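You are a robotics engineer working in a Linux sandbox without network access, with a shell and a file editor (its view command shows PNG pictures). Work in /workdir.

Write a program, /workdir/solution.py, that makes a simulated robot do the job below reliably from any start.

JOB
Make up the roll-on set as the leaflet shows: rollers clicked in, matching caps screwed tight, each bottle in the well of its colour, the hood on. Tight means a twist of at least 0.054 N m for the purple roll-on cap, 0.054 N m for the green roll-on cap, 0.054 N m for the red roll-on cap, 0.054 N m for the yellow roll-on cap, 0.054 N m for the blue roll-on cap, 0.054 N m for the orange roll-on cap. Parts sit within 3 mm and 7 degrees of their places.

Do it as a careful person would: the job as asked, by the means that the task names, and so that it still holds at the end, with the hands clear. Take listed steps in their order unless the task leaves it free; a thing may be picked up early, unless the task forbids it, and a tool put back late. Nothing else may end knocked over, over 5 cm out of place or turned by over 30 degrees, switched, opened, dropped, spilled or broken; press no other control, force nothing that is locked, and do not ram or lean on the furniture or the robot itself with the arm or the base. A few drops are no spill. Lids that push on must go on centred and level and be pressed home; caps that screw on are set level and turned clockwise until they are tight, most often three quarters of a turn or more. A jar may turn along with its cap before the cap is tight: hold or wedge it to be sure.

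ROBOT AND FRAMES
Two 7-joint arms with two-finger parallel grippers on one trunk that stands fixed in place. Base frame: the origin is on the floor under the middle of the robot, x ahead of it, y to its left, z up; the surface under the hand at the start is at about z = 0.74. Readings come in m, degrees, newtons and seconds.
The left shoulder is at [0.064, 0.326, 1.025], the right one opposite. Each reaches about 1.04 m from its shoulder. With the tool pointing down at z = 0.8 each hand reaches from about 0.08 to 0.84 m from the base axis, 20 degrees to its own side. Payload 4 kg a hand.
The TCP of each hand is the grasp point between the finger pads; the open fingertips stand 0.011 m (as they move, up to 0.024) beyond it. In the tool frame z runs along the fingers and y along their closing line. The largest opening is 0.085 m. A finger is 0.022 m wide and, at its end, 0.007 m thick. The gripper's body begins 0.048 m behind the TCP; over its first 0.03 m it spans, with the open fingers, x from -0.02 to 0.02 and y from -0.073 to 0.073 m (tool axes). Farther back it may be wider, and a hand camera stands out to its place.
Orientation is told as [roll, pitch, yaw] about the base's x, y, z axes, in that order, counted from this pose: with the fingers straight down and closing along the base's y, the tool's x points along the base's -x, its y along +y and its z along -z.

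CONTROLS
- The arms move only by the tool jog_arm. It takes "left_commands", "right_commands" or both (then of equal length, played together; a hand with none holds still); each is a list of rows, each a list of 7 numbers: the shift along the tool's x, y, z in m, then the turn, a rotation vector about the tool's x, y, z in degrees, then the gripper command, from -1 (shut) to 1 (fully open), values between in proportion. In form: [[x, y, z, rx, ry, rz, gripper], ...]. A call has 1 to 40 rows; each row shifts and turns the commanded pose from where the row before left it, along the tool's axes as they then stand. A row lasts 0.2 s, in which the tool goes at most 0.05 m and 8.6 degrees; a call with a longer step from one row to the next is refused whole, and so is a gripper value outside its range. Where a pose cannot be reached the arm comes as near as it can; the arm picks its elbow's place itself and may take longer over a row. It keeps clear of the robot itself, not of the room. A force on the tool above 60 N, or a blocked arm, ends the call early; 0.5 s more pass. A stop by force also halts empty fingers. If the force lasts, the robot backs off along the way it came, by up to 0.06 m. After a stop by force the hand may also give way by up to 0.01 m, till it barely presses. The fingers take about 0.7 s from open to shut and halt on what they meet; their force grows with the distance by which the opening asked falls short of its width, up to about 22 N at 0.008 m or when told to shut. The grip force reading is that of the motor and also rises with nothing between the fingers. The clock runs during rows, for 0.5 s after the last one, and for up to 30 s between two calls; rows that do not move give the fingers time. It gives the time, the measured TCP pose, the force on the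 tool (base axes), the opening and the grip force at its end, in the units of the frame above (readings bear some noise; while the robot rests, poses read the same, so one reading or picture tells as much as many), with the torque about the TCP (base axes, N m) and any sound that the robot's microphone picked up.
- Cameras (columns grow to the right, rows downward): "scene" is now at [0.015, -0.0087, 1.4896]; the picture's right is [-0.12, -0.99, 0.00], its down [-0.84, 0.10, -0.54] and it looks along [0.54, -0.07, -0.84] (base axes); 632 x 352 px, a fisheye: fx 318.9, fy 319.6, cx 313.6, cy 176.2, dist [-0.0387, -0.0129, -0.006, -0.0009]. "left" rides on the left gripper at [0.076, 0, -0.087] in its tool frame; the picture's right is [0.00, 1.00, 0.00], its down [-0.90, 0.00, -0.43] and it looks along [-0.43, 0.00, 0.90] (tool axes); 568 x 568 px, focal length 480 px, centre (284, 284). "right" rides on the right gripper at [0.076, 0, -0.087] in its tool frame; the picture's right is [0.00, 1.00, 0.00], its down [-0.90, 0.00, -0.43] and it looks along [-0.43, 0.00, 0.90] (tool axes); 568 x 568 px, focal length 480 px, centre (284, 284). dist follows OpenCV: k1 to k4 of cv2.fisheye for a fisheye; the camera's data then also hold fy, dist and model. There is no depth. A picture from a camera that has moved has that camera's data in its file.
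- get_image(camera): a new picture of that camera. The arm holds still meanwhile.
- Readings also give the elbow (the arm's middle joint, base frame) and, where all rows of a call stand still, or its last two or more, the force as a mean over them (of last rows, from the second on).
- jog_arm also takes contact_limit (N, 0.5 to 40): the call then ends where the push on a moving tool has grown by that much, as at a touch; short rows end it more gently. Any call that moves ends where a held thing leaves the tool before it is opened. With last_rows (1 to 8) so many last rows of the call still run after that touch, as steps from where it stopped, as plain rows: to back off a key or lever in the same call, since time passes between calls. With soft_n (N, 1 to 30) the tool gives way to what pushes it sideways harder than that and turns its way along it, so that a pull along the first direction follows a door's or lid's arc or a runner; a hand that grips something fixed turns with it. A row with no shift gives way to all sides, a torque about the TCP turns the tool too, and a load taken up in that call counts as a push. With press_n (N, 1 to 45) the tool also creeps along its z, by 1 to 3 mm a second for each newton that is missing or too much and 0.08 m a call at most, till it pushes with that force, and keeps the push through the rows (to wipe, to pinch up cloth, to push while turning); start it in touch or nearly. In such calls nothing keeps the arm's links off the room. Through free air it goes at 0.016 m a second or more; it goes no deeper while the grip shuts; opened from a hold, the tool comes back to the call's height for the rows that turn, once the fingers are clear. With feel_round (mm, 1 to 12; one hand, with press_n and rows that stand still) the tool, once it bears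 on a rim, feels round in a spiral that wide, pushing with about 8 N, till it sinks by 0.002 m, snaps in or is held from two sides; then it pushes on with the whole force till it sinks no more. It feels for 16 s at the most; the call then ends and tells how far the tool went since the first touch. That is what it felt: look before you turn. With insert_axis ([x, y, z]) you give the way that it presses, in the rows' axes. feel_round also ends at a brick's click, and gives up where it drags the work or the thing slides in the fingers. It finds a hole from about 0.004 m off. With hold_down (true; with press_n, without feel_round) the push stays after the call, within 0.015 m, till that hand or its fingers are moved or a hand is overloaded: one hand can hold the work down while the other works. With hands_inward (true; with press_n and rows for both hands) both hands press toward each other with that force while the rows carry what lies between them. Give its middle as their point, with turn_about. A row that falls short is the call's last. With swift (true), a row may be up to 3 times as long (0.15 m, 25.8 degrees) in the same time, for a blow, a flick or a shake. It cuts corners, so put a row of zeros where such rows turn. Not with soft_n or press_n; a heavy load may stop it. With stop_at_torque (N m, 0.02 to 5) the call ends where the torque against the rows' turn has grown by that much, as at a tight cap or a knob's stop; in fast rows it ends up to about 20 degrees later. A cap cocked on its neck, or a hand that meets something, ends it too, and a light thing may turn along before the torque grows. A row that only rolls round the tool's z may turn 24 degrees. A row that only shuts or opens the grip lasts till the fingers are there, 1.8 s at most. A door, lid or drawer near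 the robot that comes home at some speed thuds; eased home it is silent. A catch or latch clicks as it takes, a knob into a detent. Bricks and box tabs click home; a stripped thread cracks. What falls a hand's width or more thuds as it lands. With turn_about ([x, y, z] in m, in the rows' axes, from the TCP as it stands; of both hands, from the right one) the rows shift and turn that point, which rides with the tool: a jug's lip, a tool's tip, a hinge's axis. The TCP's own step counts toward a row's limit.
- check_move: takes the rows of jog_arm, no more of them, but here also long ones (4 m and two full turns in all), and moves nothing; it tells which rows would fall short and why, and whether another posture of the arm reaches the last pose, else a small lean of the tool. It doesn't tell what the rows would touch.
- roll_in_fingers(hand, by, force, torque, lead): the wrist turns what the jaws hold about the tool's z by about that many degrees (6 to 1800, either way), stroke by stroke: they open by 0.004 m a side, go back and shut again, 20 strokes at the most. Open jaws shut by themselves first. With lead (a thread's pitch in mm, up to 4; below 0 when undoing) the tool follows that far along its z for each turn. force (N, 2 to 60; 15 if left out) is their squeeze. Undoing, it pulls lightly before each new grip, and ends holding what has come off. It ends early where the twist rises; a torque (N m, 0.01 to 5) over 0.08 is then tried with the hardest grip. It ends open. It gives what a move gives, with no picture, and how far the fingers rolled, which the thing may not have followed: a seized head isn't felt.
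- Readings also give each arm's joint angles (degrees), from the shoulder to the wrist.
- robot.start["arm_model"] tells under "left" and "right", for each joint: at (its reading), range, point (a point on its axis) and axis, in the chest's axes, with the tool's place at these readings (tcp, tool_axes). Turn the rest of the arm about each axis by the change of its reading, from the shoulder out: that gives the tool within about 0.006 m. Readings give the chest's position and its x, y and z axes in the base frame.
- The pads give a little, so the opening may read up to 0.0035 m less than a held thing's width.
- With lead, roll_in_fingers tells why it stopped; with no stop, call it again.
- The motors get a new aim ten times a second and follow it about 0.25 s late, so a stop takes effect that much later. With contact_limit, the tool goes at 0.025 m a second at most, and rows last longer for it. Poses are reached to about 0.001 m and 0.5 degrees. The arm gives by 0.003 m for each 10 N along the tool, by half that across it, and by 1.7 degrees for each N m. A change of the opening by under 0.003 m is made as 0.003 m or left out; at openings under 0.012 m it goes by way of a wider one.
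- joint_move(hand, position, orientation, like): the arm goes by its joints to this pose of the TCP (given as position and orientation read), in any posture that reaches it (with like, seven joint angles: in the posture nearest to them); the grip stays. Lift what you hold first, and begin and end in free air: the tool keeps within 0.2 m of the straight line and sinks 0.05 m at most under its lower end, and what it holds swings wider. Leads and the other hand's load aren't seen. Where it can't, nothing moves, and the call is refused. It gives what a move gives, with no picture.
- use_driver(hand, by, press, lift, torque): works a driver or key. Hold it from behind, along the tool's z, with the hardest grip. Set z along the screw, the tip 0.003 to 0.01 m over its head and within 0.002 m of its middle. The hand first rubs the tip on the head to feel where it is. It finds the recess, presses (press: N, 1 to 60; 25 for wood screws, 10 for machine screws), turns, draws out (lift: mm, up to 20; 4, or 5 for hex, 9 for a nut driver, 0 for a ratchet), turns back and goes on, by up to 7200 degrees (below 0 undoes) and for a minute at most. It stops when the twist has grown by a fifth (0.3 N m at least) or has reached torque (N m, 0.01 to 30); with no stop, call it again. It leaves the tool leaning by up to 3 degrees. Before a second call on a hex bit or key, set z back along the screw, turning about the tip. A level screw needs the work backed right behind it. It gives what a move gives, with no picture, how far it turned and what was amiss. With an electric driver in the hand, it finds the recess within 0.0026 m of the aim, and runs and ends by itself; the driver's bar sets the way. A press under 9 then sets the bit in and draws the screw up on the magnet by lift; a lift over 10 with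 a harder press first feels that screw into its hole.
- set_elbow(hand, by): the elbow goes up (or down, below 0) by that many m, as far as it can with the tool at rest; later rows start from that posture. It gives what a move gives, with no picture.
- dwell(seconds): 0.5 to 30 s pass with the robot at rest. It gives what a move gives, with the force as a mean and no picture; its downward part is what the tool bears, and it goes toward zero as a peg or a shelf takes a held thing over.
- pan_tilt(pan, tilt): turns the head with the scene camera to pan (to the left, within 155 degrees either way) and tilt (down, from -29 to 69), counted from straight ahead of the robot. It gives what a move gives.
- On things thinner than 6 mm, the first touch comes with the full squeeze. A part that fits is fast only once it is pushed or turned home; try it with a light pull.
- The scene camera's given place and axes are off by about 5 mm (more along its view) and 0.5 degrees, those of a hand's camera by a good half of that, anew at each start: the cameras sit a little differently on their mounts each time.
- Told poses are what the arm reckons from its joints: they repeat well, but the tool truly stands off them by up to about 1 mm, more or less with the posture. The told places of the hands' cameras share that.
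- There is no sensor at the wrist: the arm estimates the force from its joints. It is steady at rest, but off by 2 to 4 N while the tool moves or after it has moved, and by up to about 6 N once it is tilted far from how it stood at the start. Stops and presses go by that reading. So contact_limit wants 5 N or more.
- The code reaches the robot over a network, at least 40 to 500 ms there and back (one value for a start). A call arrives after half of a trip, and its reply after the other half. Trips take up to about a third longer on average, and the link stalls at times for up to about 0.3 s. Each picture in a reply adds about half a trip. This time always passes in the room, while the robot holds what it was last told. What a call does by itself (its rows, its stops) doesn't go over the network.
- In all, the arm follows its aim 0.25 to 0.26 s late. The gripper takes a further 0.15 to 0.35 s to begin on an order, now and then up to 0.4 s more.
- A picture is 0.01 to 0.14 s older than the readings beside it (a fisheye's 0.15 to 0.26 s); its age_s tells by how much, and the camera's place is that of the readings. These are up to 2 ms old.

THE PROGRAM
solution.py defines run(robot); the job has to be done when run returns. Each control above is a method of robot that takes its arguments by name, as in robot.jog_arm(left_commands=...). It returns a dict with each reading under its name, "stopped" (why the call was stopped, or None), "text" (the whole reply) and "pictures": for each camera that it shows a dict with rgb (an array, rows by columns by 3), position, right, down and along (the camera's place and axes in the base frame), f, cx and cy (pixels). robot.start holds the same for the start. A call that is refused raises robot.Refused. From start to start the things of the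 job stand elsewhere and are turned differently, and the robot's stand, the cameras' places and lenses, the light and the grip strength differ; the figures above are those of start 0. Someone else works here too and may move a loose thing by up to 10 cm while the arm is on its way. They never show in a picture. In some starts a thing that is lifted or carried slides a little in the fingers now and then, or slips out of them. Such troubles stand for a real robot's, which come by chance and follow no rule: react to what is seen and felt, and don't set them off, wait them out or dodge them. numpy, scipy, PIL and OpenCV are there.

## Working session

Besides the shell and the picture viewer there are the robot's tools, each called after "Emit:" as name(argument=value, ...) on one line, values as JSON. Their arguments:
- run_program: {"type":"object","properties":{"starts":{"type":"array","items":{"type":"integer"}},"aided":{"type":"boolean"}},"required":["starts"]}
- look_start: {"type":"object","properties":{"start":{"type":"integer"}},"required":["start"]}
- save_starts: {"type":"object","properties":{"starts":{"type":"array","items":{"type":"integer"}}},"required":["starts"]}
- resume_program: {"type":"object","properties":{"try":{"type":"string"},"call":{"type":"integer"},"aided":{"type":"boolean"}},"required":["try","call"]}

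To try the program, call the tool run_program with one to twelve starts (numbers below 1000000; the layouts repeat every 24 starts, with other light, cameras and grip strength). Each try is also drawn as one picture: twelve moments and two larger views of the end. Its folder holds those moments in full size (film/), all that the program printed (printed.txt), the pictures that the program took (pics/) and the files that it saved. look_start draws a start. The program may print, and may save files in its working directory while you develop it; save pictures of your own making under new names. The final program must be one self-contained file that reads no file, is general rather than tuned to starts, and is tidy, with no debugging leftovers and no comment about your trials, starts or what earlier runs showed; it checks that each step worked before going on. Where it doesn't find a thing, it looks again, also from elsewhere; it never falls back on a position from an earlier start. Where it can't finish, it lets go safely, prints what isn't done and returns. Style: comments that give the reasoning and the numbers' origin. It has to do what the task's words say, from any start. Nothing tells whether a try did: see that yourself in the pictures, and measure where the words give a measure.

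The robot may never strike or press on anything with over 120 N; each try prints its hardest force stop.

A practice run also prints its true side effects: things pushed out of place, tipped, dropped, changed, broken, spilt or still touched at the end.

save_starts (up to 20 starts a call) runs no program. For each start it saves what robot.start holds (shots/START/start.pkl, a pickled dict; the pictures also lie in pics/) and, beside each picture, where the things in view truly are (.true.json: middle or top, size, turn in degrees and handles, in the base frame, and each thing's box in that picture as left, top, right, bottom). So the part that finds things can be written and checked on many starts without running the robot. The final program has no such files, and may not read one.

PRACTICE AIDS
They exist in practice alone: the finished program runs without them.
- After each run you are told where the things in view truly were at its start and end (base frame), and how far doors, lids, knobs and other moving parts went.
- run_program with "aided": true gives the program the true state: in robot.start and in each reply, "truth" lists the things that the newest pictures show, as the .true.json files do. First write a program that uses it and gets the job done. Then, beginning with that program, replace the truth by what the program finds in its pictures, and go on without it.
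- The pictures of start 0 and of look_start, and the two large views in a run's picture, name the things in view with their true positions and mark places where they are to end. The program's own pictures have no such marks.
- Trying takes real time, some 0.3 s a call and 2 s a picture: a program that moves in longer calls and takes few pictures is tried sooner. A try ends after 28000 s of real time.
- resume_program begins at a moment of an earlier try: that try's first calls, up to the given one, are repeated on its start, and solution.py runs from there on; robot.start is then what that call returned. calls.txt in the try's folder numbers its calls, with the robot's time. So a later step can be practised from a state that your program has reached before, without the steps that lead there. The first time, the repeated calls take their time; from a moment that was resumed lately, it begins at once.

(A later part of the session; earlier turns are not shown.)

```bash
cd /workdir; cat src/30_vision.py
```

```text
# ---------------------------------------------------------------- pictures

# Log green/red and log blue/red of each colour, less those of the table's wood.
HUES = {"purple": (-0.18, 0.72), "green": (0.83, 0.54), "red": (-0.89, -0.66), "yellow": (0.0, -1.06),
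        "blue": (0.6, 1.46), "orange": (-0.44, -1.06), "white": (0.14, 0.37)}


class Camera:
    """A hand camera: its lens, its place on the hand, and how it sees the table's wood."""

    def __init__(self, mount, picture):
        self.mount = mount
        self.focal = picture["f"]
        # The told centre counts from a pixel's corner, OpenCV from its middle.
        self.centre = np.array([picture["cx"], picture["cy"]]) - 0.5
        self.size = picture["rgb"].shape[:2]
        self.wood = None

    def project(self, tool, points):
        seen = (tool @ self.mount).inverse().apply(points)
        return seen[..., :2] / np.maximum(seen[..., 2:], 0.01) * self.focal + self.centre

    def covered(self, tool, solids, rim):
        """The pixels that convex solids cover, and a rim around them."""
        mask = np.zeros(self.size, np.uint8)
        for points in solids:
            pixels = np.clip(self.project(tool, points), -5000, 5000)
            cv2.fillConvexPoly(mask, cv2.convexHull(np.round(pixels).astype(np.int32)), 1)
        return cv2.dilate(mask, np.ones((2 * rim + 1, 2 * rim + 1), np.uint8)) > 0

    def blind(self, opening, load=None):
        """The pixels behind the fingers and what they hold. The rim of 10 covers an uncalibrated mount."""
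        solids = [lattice(*box, 1.0) for box in finger_boxes(opening)]
        return self.covered(Pose([0, 0, 0]), solids + ([] if load is None else [load]), 10)


def sample(image, pixels):
    """The image's values at the pixels; NaN outside it."""
    flat = pixels.reshape(-1, 2).astype(np.float32)
    count = len(flat)
    flat = np.resize(flat, (count // 1000 + 1, 1000, 2)) if count else np.zeros((1, 1, 2), np.float32)
    values = cv2.remap(image, flat[..., 0], flat[..., 1], cv2.INTER_LINEAR,
                       borderMode=cv2.BORDER_CONSTANT, borderValue=(np.nan,) * 4)
    return values.reshape(-1, *image.shape[2:])[:count].reshape(pixels.shape[:-1] + image.shape[2:])


def ramp(values, zero, one):
    return np.clip((values - zero) / (one - zero), 0, 1)


def mean_of(values, axis=None, empty=np.nan):
    """The mean of the values that are not NaN."""
    count = np.isfinite(values).sum(axis)
    return np.where(count > 0, np.nansum(values, axis) / np.maximum(count, 1), empty)


class View:
    """A picture as logarithms of brightness, green/red and blue/red, each less that of the table's wood.
    That takes out the light's strength and colour, and a shadow changes the first of them alone."""

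    def __init__(self, rgb, camera, tool, opening, load=None):
        self.camera, self.tool = camera, tool
        smooth = cv2.GaussianBlur(rgb.astype(np.float32), (0, 0), 0.8) + 6
        log = np.log(smooth)
        self.tone = np.dstack([np.log(smooth.mean(2)), log[..., 1] - log[..., 0], log[..., 2] - log[..., 0]])
        self.tone[camera.blind(opening, load)] = np.nan
        self.cues = {}

    @property
    def eye(self):
        return (self.tool @ self.camera.mount).p

    def project(self, points):
        return self.camera.project(self.tool, points)

    def cue(self, name):
        if name not in self.cues:
            self.cues[name] = self.work_out(name).astype(np.float32)
        return self.cues[name]

    def at(self, name, points):
        return sample(self.cue(name), self.project(points))

    def work_out(self, name):
        """An image that is about 1 on things of one kind, 0 on wood and NaN where nothing can be told."""
        bright, green, blue = np.moveaxis(self.tone - self.camera.wood, 2, 0)
        if name == "bare":
            return ramp(np.hypot(green * 2, blue), 0.24, 0.2) * ramp(bright, -1.3, -1.2)
        if name == "black":
            return ramp(np.hypot(green - HUES["white"][0], blue - HUES["white"][1]), 0.2, 0.15) * ramp(bright, -0.15, -0.2)
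        # The hood's top greys the wood by about 0.3; paper is at 0.41 or more.
        tint = cv2.GaussianBlur(blue + green, (0, 0), 1.0)
        if name == "tint":
            return np.clip(tint / 0.3, -0.2, 1.0)
        if name == "glazed":
            return ramp(tint, 0.1, 0.22) * ramp(tint, 0.42, 0.36)
        if name in HUES:
            hue = np.array(HUES[name])
            along = (green * hue[0] + blue * hue[1]) / (hue @ hue)
            aside = (green * hue[1] - blue * hue[0]) / np.linalg.norm(hue)
            like = np.clip(along, 0, 1) * np.exp(-(aside / (0.06 + 0.17 * np.hypot(green, blue))) ** 2)
            # White lies on the way from wood to blue, and differs from the black holders by brightness.
            return like * ramp(along, 2.2, 1.6) * ramp(bright, -0.5, -0.2) if name == "white" else like
        # Brightness is counted from the lighter wood nearby, since the arms cast wide, soft shadows.
        small = cv2.resize(np.nan_to_num(np.minimum(bright, 0.3)), None, fx=0.125, fy=0.125)
        around = cv2.GaussianBlur(ndimage.percentile_filter(small, 65, 21), (0, 0), 4)
        dark = cv2.resize(around, bright.shape[::-1]) - bright
        if name == "dark":
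            return dark
        if name == "solid":
            return np.maximum(ramp(np.hypot(green * 2, blue), 0.12, 0.42), ramp(dark, 0.2, 0.7))
        if name == "dark wood":
            return ramp(dark, 0.0, 0.6) * ramp(np.hypot(green * 2, blue), 0.48, 0.36)
        raise KeyError(name)


def learn_wood(views):
    """The middle of the work area is mostly bare wood in any layout."""
    patch = lattice((0.36, 0.72), (-0.45, 0.3), (TABLE, TABLE), 0.006)
    for camera in {view.camera for view in views}:
        tones = np.vstack([sample(v.tone, v.project(patch)) for v in views if v.camera is camera])
        camera.wood = np.nanmedian(tones, 0)


# ---------------------------------------------------------------- outlines

# Each shape is a list of convex solids in the thing's own axes.
SHAPES = {
    "bottle": [lathe((0, 9.3), (1, 10), (48.5, 10), (51, 8.6), (52.5, 6.7)), lathe((52, 6.5), (62, 6.5))],
    "roller": [lathe((0, 6.65), (8, 6.65), (9.5, 5.2)), lathe((-7, 3.6), (-6, 4.4), (0, 4.4))],
    "cap": [lathe((0, 9.8), (24.3, 9.8), (25, 9.1))],
    "block": [ring(WELL_RADIUS, BLOCK[2]) + [x, 0, 0] for x in WELL_STEPS],
    "plinth": [box_points((PLINTH[0] - 0.001, PLINTH[1] - 0.0007, PLINTH[2] - 0.0005))],
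    "hood": [box_points((HOOD[0], HOOD[1], 0.0)) + UP * HOOD[2]],
}
WELL = [ring(WELL_RADIUS, WELL_DEPTH)]
NECK = [lathe((47.5, 10), (48.5, 10), (51, 8.6), (52.5, 6.7)), SHAPES["bottle"][1]]
CUES = {"bottle": "solid", "roller": "white", "block": "dark", "plinth": "dark", "hood": "tint"}


def outline(view, shape, pose):
    """Points on the shape's outline (own axes), every 3 pixels, and the outward normals in the picture."""
    hulls = []
    for solid in shape:
        pixels = view.project(pose.apply(solid)).astype(np.float32)
        order = cv2.convexHull(pixels, returnPoints=False, clockwise=False)[:, 0]
        hulls.append((pixels[order], solid[order]))
    points, normals = [], []
    for pixels, corners in hulls:
        sides = np.roll(pixels, -1, 0) - pixels
        lengths = np.linalg.norm(sides, axis=1) + 1e-9
        starts = np.r_[0, np.cumsum(lengths)]
        ticks = np.arange(0, starts[-1], max(3, starts[-1] / 400))
        side = np.searchsorted(starts, ticks, "right") - 1
        share = ((ticks - starts[side]) / lengths[side])[:, None]
        normal = np.c_[sides[side, 1], -sides[side, 0]] / lengths[side, None]
        outside = pixels[side] + share * sides[side] + normal
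        keep = np.ones(len(ticks), bool)
        for other, _ in hulls:
            if other is not pixels:
                edge = np.roll(other, -1, 0) - other
                facing = np.c_[edge[:, 1], -edge[:, 0]] / (np.linalg.norm(edge, axis=1)[:, None] + 1e-9)
                keep &= (outside @ facing.T - (other * facing).sum(1)).max(1) > 1
        points.append((corners[side] + share * (np.roll(corners, -1, 0) - corners)[side])[keep])
        normals.append(normal[keep])
    return np.vstack(points), np.vstack(normals)


def uncovered(view, cue, things):
    """The cue, less what the things cover. The hood covers nothing."""
    solids = [thing.pose.apply(thing.points()) for thing in things if thing.kind != "hood"]
    return np.where(view.camera.covered(view.tool, solids, 3), np.float32(np.nan), view.cue(cue))


class Sighting:
    """One shape, sought by one cue in several views. What other things cover is left out."""

    def __init__(self, views, shape, cue, others=()):
        self.shape = shape
        corners = np.vstack(shape)
        self.middle = (corners.min(0) + corners.max(0)) / 2
        self.long_axis = np.ptp(corners, axis=0).argmax()
        self.layers = [(view, uncovered(view, cue, others)) for view in views]

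    def profiles(self, pose, offsets):
        """The cue across the outline, at these offsets (pixels, outward)."""
        for view, image in self.layers:
            points, normals = outline(view, self.shape, pose)
            pixels = view.project(pose.apply(points))
            yield view, points, normals, pixels, sample(image, pixels[:, None] + normals[:, None] * offsets[:, None])

    def contrast(self, pose):
        """How much stronger the cue is just inside the outline than just outside.
        It counts for less where few points are seen, or where only a part of the shape's length fits."""
        found = np.vstack([np.zeros((0, 2))] + [
            np.c_[points[:, self.long_axis], values[:, 0] - values[:, 1]]
            for _, points, _, _, values in self.profiles(pose, np.array([-2.5, 2.5]))])
        along, steps = found[np.isfinite(found[:, 1])].T
        if not len(steps):
            return 0.0
        sixth = np.digitize(along, np.linspace(along.min(), along.max(), 7)[1:-1])
        means = ndimage.mean(steps, sixth, np.unique(sixth))
        return float((means.mean() - means.std() / 2) * len(steps) / (len(steps) + 10))

    def moved(self, pose, shift, spin):
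        pivot, R = pose.apply(self.middle), turn("z", spin)
        return Pose(pivot + shift + R @ (pose.p - pivot), R @ pose.R)

    def settle(self, pose, shift, spin):
        """The best of all poses within a level shift and a spin. The root keeps a few strong edges from winning."""
        spans = np.diag([shift, shift, spin])
        trials = lattice((-1, 1), (-1, 1), (-1, 1), 0.17)
        offsets = np.arange(-40, 40.1, 0.5)
        votes = -1e-6 * abs(trials).sum(1)
        for view, points, normals, pixels, values in self.profiles(pose, offsets):
            fall = np.sqrt(np.fmax(0, -ndimage.gaussian_filter1d(values, 2.4, axis=1, order=1, truncate=2)))
            motion = [((view.project(self.moved(pose, [x, y, 0], a).apply(points)) - pixels) * normals).sum(1)
                      for x, y, a in spans]
            index = np.clip(np.rint((trials @ motion - offsets[0]) * 2), 0, len(offsets) - 1).astype(int)
            votes += fall[np.arange(len(points)), index].sum(1)
        x, y, a = trials[votes.argmax()] @ spans
        return self.moved(pose, [x, y, 0], a)

    def edges(self, pose, reach):
        """For each outline point, the steepest fall of the cue within reach (pixels)."""
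        offsets = np.arange(-reach - 1.5, reach + 1.51, 0.25)
        found = []
        for view, points, normals, pixels, values in self.profiles(pose, offsets):
            seen = np.isfinite(values).all(1)
            if seen.sum() >= 8:
                fall = -ndimage.gaussian_filter1d(values[seen], 3, axis=1, order=1, mode="nearest")[:, 6:-6]
                # A view's points share their errors, so together they count as 50 at the most.
                weight = ramp(fall.max(1), 0, max(np.percentile(fall.max(1), 70), 1e-6)) * min(1, 50 / seen.sum())
                targets = pixels[seen] + normals[seen] * offsets[6:-6][fall.argmax(1)][:, None]
                found.append((view, points[seen], normals[seen], targets, weight))
        return found

    def solve(self, place, spread, reaches):
        """The parameters, all zero at first, for which place() puts the outline on the edges.
        Spread is how far each may be off. One more parameter takes up the edge's shift by blur."""
        spread = np.r_[spread, 0.5]
        x = np.zeros(len(spread))
        for reach in reaches:
            edges = self.edges(place((x * spread)[:-1]), reach)
            if not edges:
                break

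            def misfit(trial):
                pose = place((trial * spread)[:-1])
                return trial[-1] * spread[-1] + np.concatenate([
                    ((view.project(pose.apply(points)) - targets) * normals).sum(1)
                    for view, points, normals, targets, _ in edges])

            errors = misfit(x)
            slopes = np.array([misfit(x + 0.01 * way) - errors for way in np.eye(len(x))]) / 0.01
            step = np.zeros(len(x))
            for _ in range(6):
                weights = np.concatenate([edge[4] for edge in edges]) / (1 + ((errors + step @ slopes) * 3 / reach) ** 2)
                step = -np.linalg.solve(slopes * weights @ slopes.T + np.eye(len(x)), slopes * weights @ errors + x)
            x += step
        return (x * spread)[:-1]

    def refine(self, pose, shift=0.006, spin=3.0, rise=0.0):
        """The pose, shifted and turned on the table to fit; its height may change by about rise."""
        pose = self.settle(pose, shift, spin)
        x = self.solve(lambda x: self.moved(pose, x[:3], x[3]), [0.003, 0.003, rise, spin], (4, 3, 2, 2))
        return self.moved(pose, x[:3], x[3])


def calibrate(camera, views, block):
    """Corrects the camera's place on the hand, which is told about 3 mm and 0.3 degrees wrong,
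    so that views from all sides agree on the block's wells. Gives the block's pose."""
    sighting = Sighting(views, SHAPES["block"], "dark")
    told = camera.mount

    def place(x):
        camera.mount = told @ Pose(x[3:6], Rotation.from_rotvec(x[6:], degrees=True).as_matrix())
        return sighting.moved(block, [x[0], x[1], 0], x[2])

    return place(sighting.solve(place, [0.005, 0.005, 2.0, 0.002, 0.002, 0.004, 0.2, 0.2, 0.1], (16, 10, 6, 3, 2, 2)))


# ---------------------------------------------------------------- finding things

class Map:
    """A grid over a part of the table, on which the views are laid together."""

    def __init__(self, area, cell):
        self.cell = cell
        self.xs, self.ys = (np.arange(low, high, cell) for low, high in area)
        self.points = np.stack(np.meshgrid(self.xs, self.ys, [0.0], indexing="ij"), -1)[:, :, 0]

    def lay(self, view, image, height):
        """The view's image as it falls on a level plane at this height."""
        seen, camera = (view.tool @ view.camera.mount).inverse(), view.camera
        lens = np.array([[camera.focal, 0, camera.centre[0]], [0, camera.focal, camera.centre[1]], UP])
        plane = np.c_[seen.R[:, 1] * self.cell, seen.R[:, 0] * self.cell, seen.apply(self.points[0, 0] + UP * height)]
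        return cv2.warpPerspective(image, lens @ plane, (len(self.ys), len(self.xs)),
                                   flags=cv2.INTER_LINEAR | cv2.WARP_INVERSE_MAP, borderValue=np.nan)

    def layers(self, views, cue, height, others=()):
        return np.array([self.lay(view, uncovered(view, cue, others), height) for view in views])

    def offsets(self, radius):
        ticks = np.arange(-round(radius / self.cell), round(radius / self.cell) + 1) * self.cell
        return np.meshgrid(ticks, ticks, indexing="ij")

    @staticmethod
    def stand_out(image, inner, outer):
        """The mean under one template less that under another, where enough of both is seen."""
        means = []
        for template in (inner, outer):
            kernel = template.astype(np.float32) / template.sum()
            seen = cv2.filter2D(np.isfinite(image).astype(np.float32), -1, kernel, borderType=cv2.BORDER_CONSTANT)
            total = cv2.filter2D(np.nan_to_num(image).astype(np.float32), -1, kernel, borderType=cv2.BORDER_CONSTANT)
            means.append(np.where(seen > (0.6 if template is inner else 0.25), total / np.maximum(seen, 0.1), np.nan))
        return means[0] - means[1]

    def peaks(self, score, apart, least, count):
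        score = np.nan_to_num(score)
        tops = np.argwhere((score == ndimage.maximum_filter(score, round(2 * apart / self.cell))) & (score > least))
        return sorted(map(tuple, tops), key=lambda cell: -score[cell])[:count]

    def spots(self, views, cue, height, radius, gap, others):
        """Places where the cue fills a disc but not the ring at the gap's distance around it."""
        away = np.hypot(*self.offsets(gap + 0.004))
        disc, rim = away <= radius, (away >= gap) & (away <= gap + 0.004)
        score = self.stand_out(mean_of(self.layers(views, cue, height, others), 0), disc, rim)
        return [self.points[cell] for cell in self.peaks(score, 0.012, 0.15, 30)]


def facing(views, point, count=3):
    """The views that show a point, the nearest first."""
    seen = [view for view in views if np.isfinite(sample(view.tone, view.project(point + ring(0.012, 0, 6)))).all()]
    return sorted(seen, key=lambda view: np.linalg.norm(view.eye - point))[:count]


def find_box(views, kind, others):
    """Matches for the plinth, the block or the hood, each with its score."""
    length, width, height = BOXES[kind]
    grid = Map(AREA, VOXEL)
    cue = {"plinth": "dark wood", "block": "dark", "hood": "glazed"}[kind]
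    image = mean_of(grid.layers(views, cue, TABLE + height, others), 0)
    table = table_cells(views)
    image[~table] = np.nan
    dx, dy = grid.offsets(length / 2 + 0.02)
    yaws, scores = np.arange(-180, 0, 3.0), []
    for yaw in yaws:
        c, s, _ = level_way(yaw)
        u, v = abs(dx * c + dy * s) - length / 2, abs(dy * c - dx * s) - width / 2
        inner = (u < 0) & (v < 0)
        rim = (u < 0.012) & (v < 0.012) & ~inner
        if kind == "plinth":
            # Its edge alone is still seen when the block is in it.
            inner &= (u > -0.01) | (v > -0.01)
        if kind == "block":
            to_well = np.hypot(abs(u[..., None] + length / 2 - WELL_STEPS[3:]).min(-1), v + width / 2)
            score = grid.stand_out(image, to_well < WELL_RADIUS - 0.002, inner & (to_well > WELL_RADIUS + 0.001))
        else:
            score = grid.stand_out(image, inner, rim) + grid.stand_out(image, inner & (u > -0.02), rim & (v < 0))
        scores.append(np.nan_to_num(score) * table)
    scores = np.array(scores)
    found = []
    for cell in grid.peaks(scores.max(0), 0.02, 0.3, 4):
        sighting = Sighting(facing(views, grid.points[cell] + UP * (TABLE + height), 4), SHAPES[kind], CUES[kind], others)
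        pose = standing(*grid.points[cell][:2], TABLE, yaws[scores[(slice(None),) + cell].argmax()])
        pose = sighting.refine(sighting.settle(pose, 0.01, 4.0), 0.004, 1.5)
        found.append((Thing(kind, pose), (sighting.contrast(pose) + scores.max(0)[cell]) / 2))
    return found


def resting_poses(kind, point):
    """The ways in which a round part can rest on the table with its middle over a point."""
    radius, low, high = ROUND[kind]
    middle = (low + high) / 2
    poses = [lying(*(point - level_way(h) * middle)[:2], TABLE + radius, h) for h in range(0, 360, 20)]
    return poses + [standing(*point[:2], TABLE - low), Pose([*point[:2], TABLE + high], turn("x", 180))]


def label_colour(views, bottle):
    """The colour of a bottle's two coloured bands, and how fully the views show it there."""
    votes, total = np.zeros(len(COLOURS)), 1.0
    normals = ring(1.0, 0, 24) @ bottle.pose.R.T
    for view, height in itertools.product(views, (0.008, 0.011, 0.014, 0.038, 0.041, 0.044)):
        points = bottle.pose.apply(ring(ROUND["bottle"][0], height, 24))
        sight = view.eye - points
        frontal = np.maximum(0, (sight * normals).sum(1) / np.linalg.norm(sight, axis=1) - 0.2)
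        shown = np.array([view.at(colour, points) for colour in COLOURS])
        votes += np.nansum(shown * frontal, 1)
        total += frontal[np.isfinite(shown[0])].sum()
    return COLOURS[votes.argmax()], votes.max() / total


def read_block(views, block):
    """Turns the block's pose so that its labels are on its -y side, and gives each colour's well along its x."""
    poses = [block.pose, block.pose @ Pose([0, 0, 0], turn("z", 180))]
    votes = np.zeros((2, len(COLOURS), len(WELL_STEPS)))
    label = lattice((-0.007, 0.007), (-BLOCK[1] / 2, -BLOCK[1] / 2), (0.017, 0.023), 0.003)
    for (side, pose), view in itertools.product(enumerate(poses), views):
        sight = view.eye - pose.apply(label[0])
        frontal = max(0, -sight @ pose.R[:, 1] / np.linalg.norm(sight) - 0.15)
        points = pose.apply(label + np.outer(WELL_STEPS, [1, 0, 0])[:, None])
        votes[side] += [mean_of(view.at(colour, points), 1, 0.0) * frontal for colour in COLOURS]
    side = votes.max(2).min(1).argmax()
    wells = votes[side].argmax(1)
    if len(set(wells)) < len(COLOURS) or votes[side].max(1).min() < 0.03:
        raise Trouble("the block's labels cannot be read")
    block.pose = poses[side]
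    return dict(zip(COLOURS, WELL_STEPS[wells]))


def open_end_lead(views, cap):
    """Above zero if the cap's pose has its ends right. An open end is 0.5 to 1.1 darker
    in its middle than on its rim, a closed one 0.3 at the most."""
    lead = 0.0
    for view, (height, outward) in itertools.product(views, ((0.0, -1), (ROUND["cap"][2], 1))):
        sight = view.eye - cap.pose.apply(UP * height)
        frontal = outward * sight @ cap.pose.R[:, 2] / np.linalg.norm(sight) - 0.25
        middle, rim = (view.at("dark", cap.pose.apply(ring(radius, height))).mean() for radius in (0.0035, 0.0086))
        if frontal > 0 and np.isfinite(middle - rim):
            lead -= outward * frontal * np.clip(middle - rim - 0.4, -0.3, 0.3) / np.linalg.norm(sight)
    return lead


def turned_over(thing):
    """The thing's pose with its two ends exchanged."""
    return thing.pose @ Pose(UP * sum(ROUND[thing.kind][1:]), turn("x", 180))


def sight_of(views, thing, others):
    cue = thing.colour if thing.kind == "cap" else CUES[thing.kind]
    return Sighting(views, SHAPES[thing.kind], cue, [other for other in others if other is not thing])


def rest_on_table(views, thing, others):
    """Tries every way in which a round part can rest about where it is; gives the best one's contrast."""
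    sighting = sight_of(views, thing, others)
    for _ in range(2):
        poses = resting_poses(thing.kind, thing.middle)
        poses = sorted(poses[:-2], key=sighting.contrast)[-3:] + [max(poses[-2:], key=sighting.contrast)]
        poses = [sighting.settle(pose, 0.005, 12.0) for pose in poses]
        # From above, a short part on its end looks much like one on its side, which is far more likely.
        odds = [1, 1, 1, 1 if thing.kind == "bottle" else 0.8]
        thing.pose = poses[np.argmax([sighting.contrast(pose) * odd for pose, odd in zip(poses, odds)])]
        if sighting.contrast(thing.pose) < 0.12:
            return 0.0
    thing.pose = sighting.refine(thing.pose, 0.002, 12.0)
    if thing.kind == "cap" and open_end_lead(views, thing) < 0:
        thing.pose = turned_over(thing)
    return sighting.contrast(thing.pose)


def find_round(views, kind, colour, others, count):
    """Matches for a bottle, a roller or one colour's cap, each with its score."""
    grid = Map(AREA, 0.002)
    radius, low, high = ROUND[kind]
    small = [other for other in others if other.kind in ROUND]
    searches = [(radius, radius * 0.75, (high - low) * 0.6, count + 4)]
    if kind == "bottle":
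        searches.append((0.05, 0.007, 0.018, count + 8))
    found = []
    for height, disc, gap, most in searches:
        spots = grid.spots(views, colour if kind == "cap" else CUES[kind], TABLE + height, disc, gap, small)
        spots = [spot + UP * (TABLE + radius) for spot in spots]
        for spot in [spot for spot in spots if all(other.distance(spot[None])[0] > 0.002 for other in others)][:most]:
            thing = Thing(kind, Pose(spot), colour)
            near = facing(views, spot, 4)
            score = rest_on_table(near, thing, others)
            if score > 0:
                # Parts of the set lie free, unlike glints on the other kits and drawings on the leaflets.
                around = ring(0.022, TABLE) + [*thing.middle[:2], 0]
                bare = [sample(uncovered(view, "bare", others + [thing]), view.project(around)) for view in near]
                score *= 0.4 + 0.6 * mean_of(np.array(bare), empty=0.0)
                if kind == "bottle":
                    thing.colour, shown = label_colour(facing(views, thing.middle, 9), thing)
                    score *= ramp(shown, 0.03, 0.15)
                found.append((thing, score))
    return found


def table_cells(views):
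    """Which cells of the room's map lie on the table: its bare wood, and all that is behind that."""
    grid = Map(AREA, VOXEL)
    bare = ndimage.binary_opening(mean_of(grid.layers(views, "bare", TABLE), 0, 0.0) > 0.6, iterations=2)
    labels, _ = ndimage.label(bare)
    cells = np.argwhere(labels == np.bincount(labels[bare]).argmax())[:, ::-1]
    table = np.zeros(bare.shape, np.uint8)
    cv2.fillConvexPoly(table, cv2.convexHull(np.r_[cells, cells + [0, len(grid.xs)]].astype(np.int32)), 1)
    return table > 0


def foreign_heights(views, things):
    """How high anything but the set's parts may stand on each cell: a ray that ends on bare wood met nothing."""
    grid = Map(AREA, VOXEL)
    parts = [thing.pose.apply(thing.points()) for thing in things]
    free = [np.where(view.camera.covered(view.tool, parts, 6), np.float32(1), view.cue("bare")) for view in views]
    free = [cv2.erode(np.nan_to_num(image), np.ones((5, 5), np.uint8)) for image in free]
    filled = ndimage.binary_erosion(table_cells(views), iterations=2, border_value=1)
    levels = []
    for height in np.arange(0.5, 30) * VOXEL:
        for view, image in zip(views, free):
            filled = filled & ~(grid.lay(view, image, TABLE + height) > 0.5)
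        levels.append(filled)
    seen = ndimage.binary_erosion(np.isfinite(grid.layers(views, "bare", TABLE)).any(0), iterations=2)
    heights = np.sum(levels, 0) * VOXEL * seen
    # Rays pass a wide, flat thing too steeply to show that it is flat. The black roller holder is one.
    black = ndimage.binary_opening(mean_of(grid.layers(views, "black", TABLE + 0.014), 0, 0.0) > 0.6, iterations=2)
    holder = ndimage.binary_dilation(ndimage.binary_fill_holes(black), iterations=3)
    heights[holder] = np.minimum(heights[holder], 0.015)
    # What reaches the map's far edge is a leaflet: 0.27 m high, leaning back from its foot by 20 degrees.
    # Gaps are closed where it shows drawings of wood, and where the hood hides its foot.
    paper = ndimage.grey_opening(levels[0] & ~holder, (3, 15), mode="nearest")
    labels, _ = ndimage.label(ndimage.grey_closing(paper, (11, 1), mode="nearest"))
    leaflets = np.isin(labels, labels[-1]) & (labels > 0)
    leaflets = ndimage.grey_closing(leaflets, (1, round(0.3 / VOXEL)), mode="nearest")
    depth = np.cumsum(np.maximum.accumulate(leaflets, 0), 0) * VOXEL
    return np.where(depth > 0, np.minimum(0.01 + depth / math.tan(math.radians(20)), 0.27), heights)
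```

```bash
cd /workdir; cat src/40_arm.py src/50_plan.py
```

```text
# ---------------------------------------------------------------- the arms

FULL_OPENING = 0.085
# Room that a travelling hand leaves around itself: the arm's simple model is off by up to 16 mm.
TRAVEL_ROOM = 0.025
# It also stays above the height of a bottle, since someone may have moved one.
TRAVEL_FLOOR = TABLE + BOTTLE_HEIGHT + 0.012


class Dropped(Trouble):
    """The thing in the fingers has left them."""


class Refusal(Trouble):
    """The robot would not do a call."""


class Link:
    """The robot, its latest readings and how many snaps it has heard."""

    def __init__(self, robot):
        self.robot = robot
        self.readings = robot.start
        self.snaps = 0

    def call(self, control, **arguments):
        try:
            reply = getattr(self.robot, control)(**arguments)
        except self.robot.Refused as refusal:
            raise Refusal(f"{control} was refused: {refusal}")
        if "left_position" in reply:
            self.readings = reply
        self.snaps += any("heard" in line and ("snap" in line or "click" in line) for line in reply["text"].split("\n"))
        return reply


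class Arm:
    def __init__(self, link, room, name):
        self.link, self.room, self.name = link, room, name
        self.side = 1 if name == "left" else -1
        self.chain = Chain(link.robot.start, name)
        self.order = self.width
        # The thing in the fingers, its pose in the tool's frame, and the tool's pose and opening when it was taken.
        self.load = None
        self.grasp = None
        self.taken_at = None
        self.held_width = 0.0
        picture = link.robot.start["pictures"][name]
        told = Pose(picture["position"], np.array([picture["right"], picture["down"], picture["along"]]).T)
        mount = self.pose.inverse() @ told
        self.camera = Camera(Pose(mount.p, Rotation.from_matrix(mount.R).as_matrix()), picture)

    def reading(self, name):
        return np.array(self.link.readings[f"{self.name}_{name}"], float)

    @property
    def pose(self):
        return Pose(self.reading("position"), axes_from_angles(self.reading("orientation")))

    @property
    def joints(self):
        return self.reading("joint angles")

    @property
    def width(self):
        return float(self.reading("width"))

    def load_points(self):
        """What the load hides from the camera, in the tool's frame. The hood is clear."""
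        return self.grasp.apply(self.load.points()) if self.load and self.load.kind != "hood" else None

    def look(self, at_load=False):
        """A view of the room, without what the load hides; or one of the load, in the frame SLIDING."""
        picture = self.link.call("get_image", camera=self.name)["pictures"][self.name]
        if at_load:
            return View(picture["rgb"], self.camera, SLIDING, self.width)
        return View(picture["rgb"], self.camera, self.pose, self.width, self.load_points())

    def run_rows(self, rows, **options):
        grip = min(1.0, 2 * self.order / FULL_OPENING - 1)
        rows = [[float(v) for v in row] + [grip] for row in rows]
        for first in range(0, len(rows), 40):
            reply = self.link.call("jog_arm", **{self.name + "_commands": rows[first:first + 40]}, **options)
            self.check_load()
            if reply["stopped"]:
                break
        return reply

    def check_load(self):
        if self.load and self.width < self.held_width - 0.004:
            thing, self.load = self.load, None
            raise Dropped(f"the {thing} slipped out of the fingers")

    def open(self, width):
        if self.load:
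            self.load.pose, self.load = self.pose @ self.grasp, None
        if width != self.order:
            self.order = width
            self.run_rows([[0] * 6])

    def shut(self):
        self.order = 0.0
        self.run_rows([[0] * 6])

    def jog(self, goal, step=0.03, **options):
        """A straight move. It is counted from the measured pose, so each one takes out the last one's error.
        The row at rest on its end makes the readings fit a picture taken after it."""
        here = self.pose
        shift = here.R.T @ (goal.p - here.p)
        spin = Rotation.from_matrix(here.R.T @ goal.R).as_rotvec(degrees=True)
        count = max(1, math.ceil(max(np.linalg.norm(shift) / step, np.linalg.norm(spin) / 6)))
        rows = [[*Rotation.from_rotvec(-spin * i / count, degrees=True).apply(shift / count), *spin / count]
                for i in range(count)]
        return self.run_rows(rows + [[0] * 6], **options)

    def shift(self, by, **options):
        return self.jog(self.pose + by, **options)

    def creep(self, goal, way=-UP):
        """Arrives within about 0.4 mm: the joints stick by 1 mm, but alike in short steps along one way."""
        for short in (0.004, 0.002, 0.0):
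            self.jog(goal + -short * way)

    def feel_along(self, goal, way, distance):
        """Comes to the goal along a way, ready to stop at a touch, and creeps the last millimetres."""
        self.jog(goal + -distance * way)
        for _ in range(2):
            if not self.jog(goal + -0.006 * way, step=0.005, contact_limit=8)["stopped"]:
                break
        if np.linalg.norm(self.pose.p - goal.p) > 0.009:
            self.jog(goal + -distance * way)
            raise Trouble(f"the {self.name} hand met something")
        self.creep(goal, way)

    def skin(self):
        points = hand_points(self.width)
        return np.vstack([points, self.grasp.apply(self.load.points())]) if self.load else points

    def room_at(self, pose):
        points = pose.apply(self.skin())
        return min(points[:, 2].min() - TABLE, self.room.clearance(points, [self.load]))

    def can_hover(self, pose, room=0.012):
        return self.chain.posture(pose) is not None and self.room_at(pose) > room

    def travel_margin(self, points):
        """By how much the points of a travelling hand have more room than it needs."""
        return min(points[:, 2].min() - TRAVEL_FLOOR, self.room.clearance(points, [self.load]) - TRAVEL_ROOM)

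    def clear_above(self, pose):
        """The lowest pose straight above from which the hand can travel, so that a part which slips has not far to fall."""
        best, most, skin = pose, -math.inf, self.skin()
        for rise in np.arange(0, 0.25, 0.015):
            raised = self.chain.within_reach(pose + UP * rise) if rise else pose
            margin = self.travel_margin(raised.apply(skin))
            if margin > most + 0.002 and (not rise or self.chain.posture(raised) is not None):
                best, most = raised, margin
            if most > 0.012:
                break
        return best

    def margin_along(self, postures):
        """The travel margin of the worst of these postures. They are also to stay in front of the trunk
        and off the far side of the table, and to keep an open bottle or a box about upright."""
        elbow, wrist, tcp, axes = self.chain.forward(postures)
        limbs = np.vstack([elbow, (elbow + wrist) / 2, wrist, tcp])
        if (np.hypot(limbs[:, 0], limbs[:, 1] * 0.8).min() < 0.17 or tcp[:, 0].min() < 0.15 or tcp[:, 2].max() > 1.6
                or abs(tcp[:, 1] - self.side * 0.15).max() > 0.6):
            return -math.inf
        if self.load and self.load.kind in ("bottle", "block", "hood") and not self.load.lies:
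            if (axes @ self.grasp.R[:, 2])[:, 2].min() < 0.8:
                return -math.inf
        return self.travel_margin((self.skin() @ axes.transpose(0, 2, 1) + tcp[:, None]).reshape(-1, 3))

    def routes(self, last, chance):
        """Clear paths from the present posture to another, as rows of joint angles: the direct one, ones on which
        the shoulder lifts the arm more and more, and ones that go round by chance."""
        first = self.joints
        share = np.linspace(0, 1, int(abs(last - first).max() / 3) + 12)[:, None]
        direct = first + share * (last - first)
        lifting = -np.sign(direct[:, 1:2]) * np.eye(7)[1] * np.minimum(1, abs(direct[:, 1:2]) / 25)
        bulge = np.minimum(1, 5 * np.minimum(share, 1 - share))
        least = min(0.0, self.margin_along(first) - 0.002, self.margin_along(last) - 0.002)
        detours = [lifting * angle for angle in (0, 4, 8, 13, 19, 25)]
        detours += [lifting * chance.uniform(0, 25) + chance.normal(0, spread, 7) for spread in np.linspace(5, 40, 300)]
        for detour in detours:
            path = direct + bulge * detour
            if (abs(path[1:-1]) < self.chain.limit - 1).all() and path[:, 3].min() > 3 and self.margin_along(path) >= least:
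                yield path

    def legs(self, path):
        """Cuts a path where turning the joints evenly would leave it, or would take the tool further
        from a straight line than joint_move allows."""
        start, ends, tcp = 0, [], self.chain.forward(path)[2]
        while start < len(path) - 1:
            for end in range(len(path) - 1, start, -1):
                share, part = np.linspace(0, 1, end - start + 1)[:, None], slice(start, end + 1)
                strays = abs(path[start] + share * (path[end] - path[start]) - path[part]).max()
                off_line = np.linalg.norm(tcp[start] + share * (tcp[end] - tcp[start]) - tcp[part], axis=1).max()
                if strays < 1.5 and off_line < 0.1 and tcp[part, 2].min() > min(tcp[start, 2], tcp[end, 2]) - 0.025:
                    break
            ends.append(path[end])
            start = end
        return ends

    def follow(self, path, end):
        """Goes along a path by the joints; false if the robot refuses a leg, which then has moved nothing."""
        for joints in self.legs(path):
            _, _, tcp, axes = self.chain.forward(joints)
            pose = end if np.array_equal(joints, path[-1]) else Pose(tcp[0], axes[0])
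            try:
                self.link.call("joint_move", hand=self.name, position=[float(v) for v in pose.p],
                               orientation=angles_from_axes(pose.R), like=[float(v) for v in joints])
            except Refusal:
                return False
            self.check_load()
        return True

    def travel(self, goal):
        """Up, across and down."""
        start, end = self.clear_above(self.pose), self.clear_above(goal)
        if np.linalg.norm(start.p - self.pose.p) > 0.002:
            self.jog(start)
        last = self.chain.posture(end, self.chain.posture(goal))
        if last is None:
            raise Trouble(f"the {self.name} hand does not reach")
        for refused in range(8):
            paths = self.routes(last, np.random.default_rng(refused))
            path = next(itertools.islice(paths, refused * 2, None), None)
            if path is not None and self.follow(path, end):
                break
        else:
            raise Trouble(f"no clear way for the {self.name} hand")
        self.jog(goal)
        if np.linalg.norm(self.pose.p - goal.p) > 0.008:
            raise Trouble(f"the {self.name} hand did not arrive")

    def step_over(self, goal):
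        """A short move that keeps the posture: straight if that is clear, else as little higher as it takes."""
        start = self.pose
        least = min(0.008, self.room_at(start), self.room_at(goal)) - 0.001
        for height in min(start.p[2], goal.p[2]) + np.arange(0, 0.15, 0.015):
            first, last = (pose + UP * max(0, height - pose.p[2]) for pose in (start, goal))
            if all(self.room_at(Pose(p, goal.R)) > least for p in np.linspace(first.p, last.p, 12)):
                break
        else:
            raise Trouble(f"no clear way for the {self.name} hand")
        for pose in (first, last):
            if min(np.linalg.norm(pose.p - end.p) for end in (start, goal)) > 0.001:
                self.jog(self.chain.within_reach(pose))
        self.jog(goal)

    def viewpoint(self, target, heading, tilt, distance):
        """The pose that has the target in the middle of the picture. At a tilt of 25 the camera looks straight down."""
        axes = tool_axes(heading, tilt)
        return Pose(target - axes @ self.camera.mount.apply(UP * distance), axes)

    def view_of(self, target, choices):
        """A view of the target from the first (heading, tilt, distance) that is free and within reach, or None."""
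        for choice in choices:
            pose = self.viewpoint(target, *choice)
            if self.can_hover(pose, 0.02):
                self.travel(pose)
                return self.look()
        return None

    def view_pair(self, goal, target, across, apart=0.07):
        """Two views of the target's points, from a hand's width before the goal pose and from either side.
        They give depth too, and they share the arm's small errors with the move that follows."""
        clear = (~self.camera.blind(self.width, self.load_points())).astype(np.float32)
        best, most = None, 0.0
        stands = ((0.075, 0.01), (0.075, -0.02), (0.11, -0.02), (0.075, 0.03), (0.11, 0.03), (0.075, 0.08), (0.075, 0.13))
        for (back, lift), middle in itertools.product(stands, (0.0, -0.5, 0.5)):
            hover = goal + (UP * lift - goal.R[:, 2] * back)
            poses = [self.chain.within_reach(hover + across * apart * (middle + share)) for share in (-0.5, 0.5)]
            shown = min(np.nan_to_num(sample(clear, self.camera.project(pose, target))).mean() for pose in poses)
            if shown > most + 0.1 and all(self.can_hover(pose) for pose in poses):
                best, most = poses, shown
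        if best is None:
            raise Trouble(f"the {self.name} hand has no room to look")
        self.travel(best[0])
        views = [self.look()]
        self.step_over(best[1])
        return views + [self.look()]

    def park(self):
        """High up on its own side, out of the other arm's way and out of its pictures."""
        rest = Pose([0.33, self.side * 0.47, TABLE + 0.3], tool_axes(self.side * 20, 15))
        if np.linalg.norm(self.pose.p - rest.p) > 0.02:
            self.travel(rest)


# ---------------------------------------------------------------- grips

# For each kind: its width between the pads, the opening that goes round it, and two heights along its
# own z: the fingertips stay above the first, so that the part can go in, and the pads hold the second.
GRIPS = {"block": (BLOCK[1], 0.054, 0.014, 0.022), "bottle": (0.020, 0.032, 0.028, 0.038),
         "roller": (0.0133, 0.025, 0.0005, 0.004), "cap": (0.0196, 0.031, 0.003, 0.0125),
         "hood": (2 * KNOB_RADIUS, 0.032, HOOD[2] + 0.003, HOOD[2] + 0.013)}
# The arm stands off its told height by up to 1 mm.
TABLE_GAP = 0.0015
# The fingers let go by this much: there are only 15 mm between two bottles of the set.
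RELEASE = 0.007


def grip_pose(thing, turned, tilt, roll):
    """The tool's pose for a grip, or None if the pads would hold too little.
    Turned is counted from the axis of a lying part and from the length of a box."""
    width, opening, lowest, held = GRIPS[thing.kind]
    heading = turned + (heading_of(thing.pose.R[:, 2]) if thing.lies else thing.pose.yaw if thing.kind in BOXES else 0)
    axes, way, tip = tool_axes(heading, tilt, roll), level_way(heading), tip_length(width)
    centre = thing.pose.apply(UP * held)
    if thing.pose.R[2, 2] > 0.5:
        floor = thing.pose.p[2] + lowest
    else:
        floor = thing.pose.apply(thing.points())[:, 2].min() + TABLE_GAP
    side = opening / 2 + 0.007
    corner = (lattice((-0.011, 0.011), (-side, side), (tip, tip), 1.0) @ axes[2]).min()
    tcp = centre - axes[:, 2] * (centre[2] + corner - floor) / axes[2, 2]
    # The stretch of a level line through the held place that the pads cover.
    along = np.arange(-0.04, 0.04, 0.0005)
    line = (centre + np.outer(along, way) - tcp) @ axes
    covered = along[(abs(line[:, 0]) <= 0.011) & (line[:, 2] < tip - 0.001)]
    if len(covered) < 12:
        return None
    tcp = tcp - way * covered.mean()
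    if thing.lies:
        tcp = tcp + thing.pose.R[:, 2] * max(0, lowest - held + np.ptp(covered) / 2)
    return Pose(tcp, axes)


def grip_choices(thing):
    """(turned, tilt, roll) and how little each is liked. A lying part is best taken leaning toward its top:
    when it is set upright, the hand then points a little down and clears the table."""
    if thing.lies:
        for turned, lean, roll in itertools.product((0, 180), (-40, -30, -20, -12, -5, 0, 10, 20, 30, 40), (0, 5, -5, 9, -9)):
            yield (turned, lean if turned == 0 else -lean, roll), ((lean + 12) / 12) ** 2 + (roll / 3) ** 2
    elif thing.kind == "block":
        for turned, tilt in itertools.product((0, 180), range(-40, 41, 10)):
            yield (turned, tilt, 0), (tilt / 15) ** 2
    else:
        for turned, tilt in itertools.product(range(0, 360, 15), range(0, 61, 10)):
            yield (turned, tilt, 0), (tilt / 15) ** 2


def as_held(thing, tool):
    """The thing's pose in the tool's frame. A round part is spun so that its y is the closing line."""
    grasp = tool.inverse() @ thing.pose
    return grasp @ Pose([0, 0, 0], turn("z", heading_of(grasp.R[1]) - 90)) if thing.kind in ROUND else grasp


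def pose_cost(arm, pose, opening, skip, backs=(0.0,)):
    """How awkward and how tight a pose is, also when drawn back along the fingers; infinite if it cannot be."""
    joints = arm.chain.posture(pose)
    if joints is None or (pose.R @ arm.camera.mount.R)[2, 2] > -0.3:
        return math.inf
    hand = hand_points(opening)
    heights = pose.apply(hand)[:, 2] - TABLE
    if heights.min() < 0 or heights[hand[:, 2] < -0.045].min() < 0.012:
        return math.inf
    points = np.vstack([pose.apply(hand - UP * back) for back in backs])
    room = arm.room.clearance(points, skip)
    if room < 0.0005:
        return math.inf
    cost = arm.chain.strain(joints) / 2 + (max(0, arm.chain.stretch(pose) - arm.chain.reach + 0.02) / 0.007) ** 2
    if room < 0.008:
        # The set's bottles are known better than the rest, and they give way in their wells.
        rest = arm.room.clearance(points, [*skip, *(t for t in arm.room.things if t.fitted and t.kind in ROUND)])
        cost += (max(0, 0.003 - room) / 0.001) ** 2 + (max(0, 0.008 - rest) / 0.002) ** 2
    return cost


def ending_cost(arm, pose, opening, skip):
    """At the set the closing line is to be level, and the hand is not to lie along the row of bottles."""
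    along_row = pose.R[:, 2] @ arm.room.one("plinth").pose.R[:, 0]
    return pose_cost(arm, pose, opening, skip) + (pose.R[2, 1] / 0.15) ** 2 + (along_row / 0.35) ** 2


class Plan:
    """Which arm takes a thing with which grip, and the pose in which it is to end."""

    def __init__(self, arm, grip, goal, cost):
        self.arm, self.grip, self.goal, self.cost = arm, grip, goal, cost


def plan_move(arms, thing, goals, skip=(), shake=0.0):
    """The best way to take a thing and bring it to one of the goals; its cost is infinite if there is none.
    Shake adds chance to the costs, so that a step which has failed is not done in the same way again."""
    width, opening = GRIPS[thing.kind][:2]
    chance = np.random.default_rng(round(shake * 100))
    picks = []
    for (grip, dislike), arm in itertools.product(grip_choices(thing), arms):
        tool = grip_pose(thing, *grip)
        if tool is not None:
            cost = dislike + pose_cost(arm, tool, opening, [thing], (0.0, 0.025, 0.06)) + shake * chance.random()
            picks.append((cost, arm, grip, as_held(thing, tool)))
    spins = [Pose([0, 0, 0], turn("z", a)) for a in (range(0, 360, 10) if thing.kind in ROUND else [0])]
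    goals = [goal @ spin for goal in goals for spin in spins]
    best, endings = Plan(None, None, None, math.inf), {}
    for cost, arm, grip, grasp in sorted(picks, key=lambda pick: pick[0]):
        if cost >= best.cost:
            break
        key = (arm, *np.round(grasp.R, 3).ravel())
        if key not in endings:
            tools = [goal @ grasp.inverse() for goal in goals]
            endings[key] = [ending_cost(arm, tool, width + RELEASE, [thing, *skip]) + shake * chance.random()
                            if abs(tool.R[2, 1]) < 0.25 else math.inf for tool in tools]
        if cost + min(endings[key], default=math.inf) < best.cost:
            best = Plan(arm, grip, goals[np.argmin(endings[key])], cost + min(endings[key]))
    return best


def level_pose(arm, point, tilt, opening, skip):
    """The best pose for a level hand that has the middle of its pads at a point, and its cost."""
    poses = [Pose(point - level_way(heading) * 0.012, tool_axes(heading, tilt)) for heading in range(-90, 91, 5)]
    costs = [ending_cost(arm, pose, opening, skip) for pose in poses]
    return poses[np.argmin(costs)], min(costs)
```

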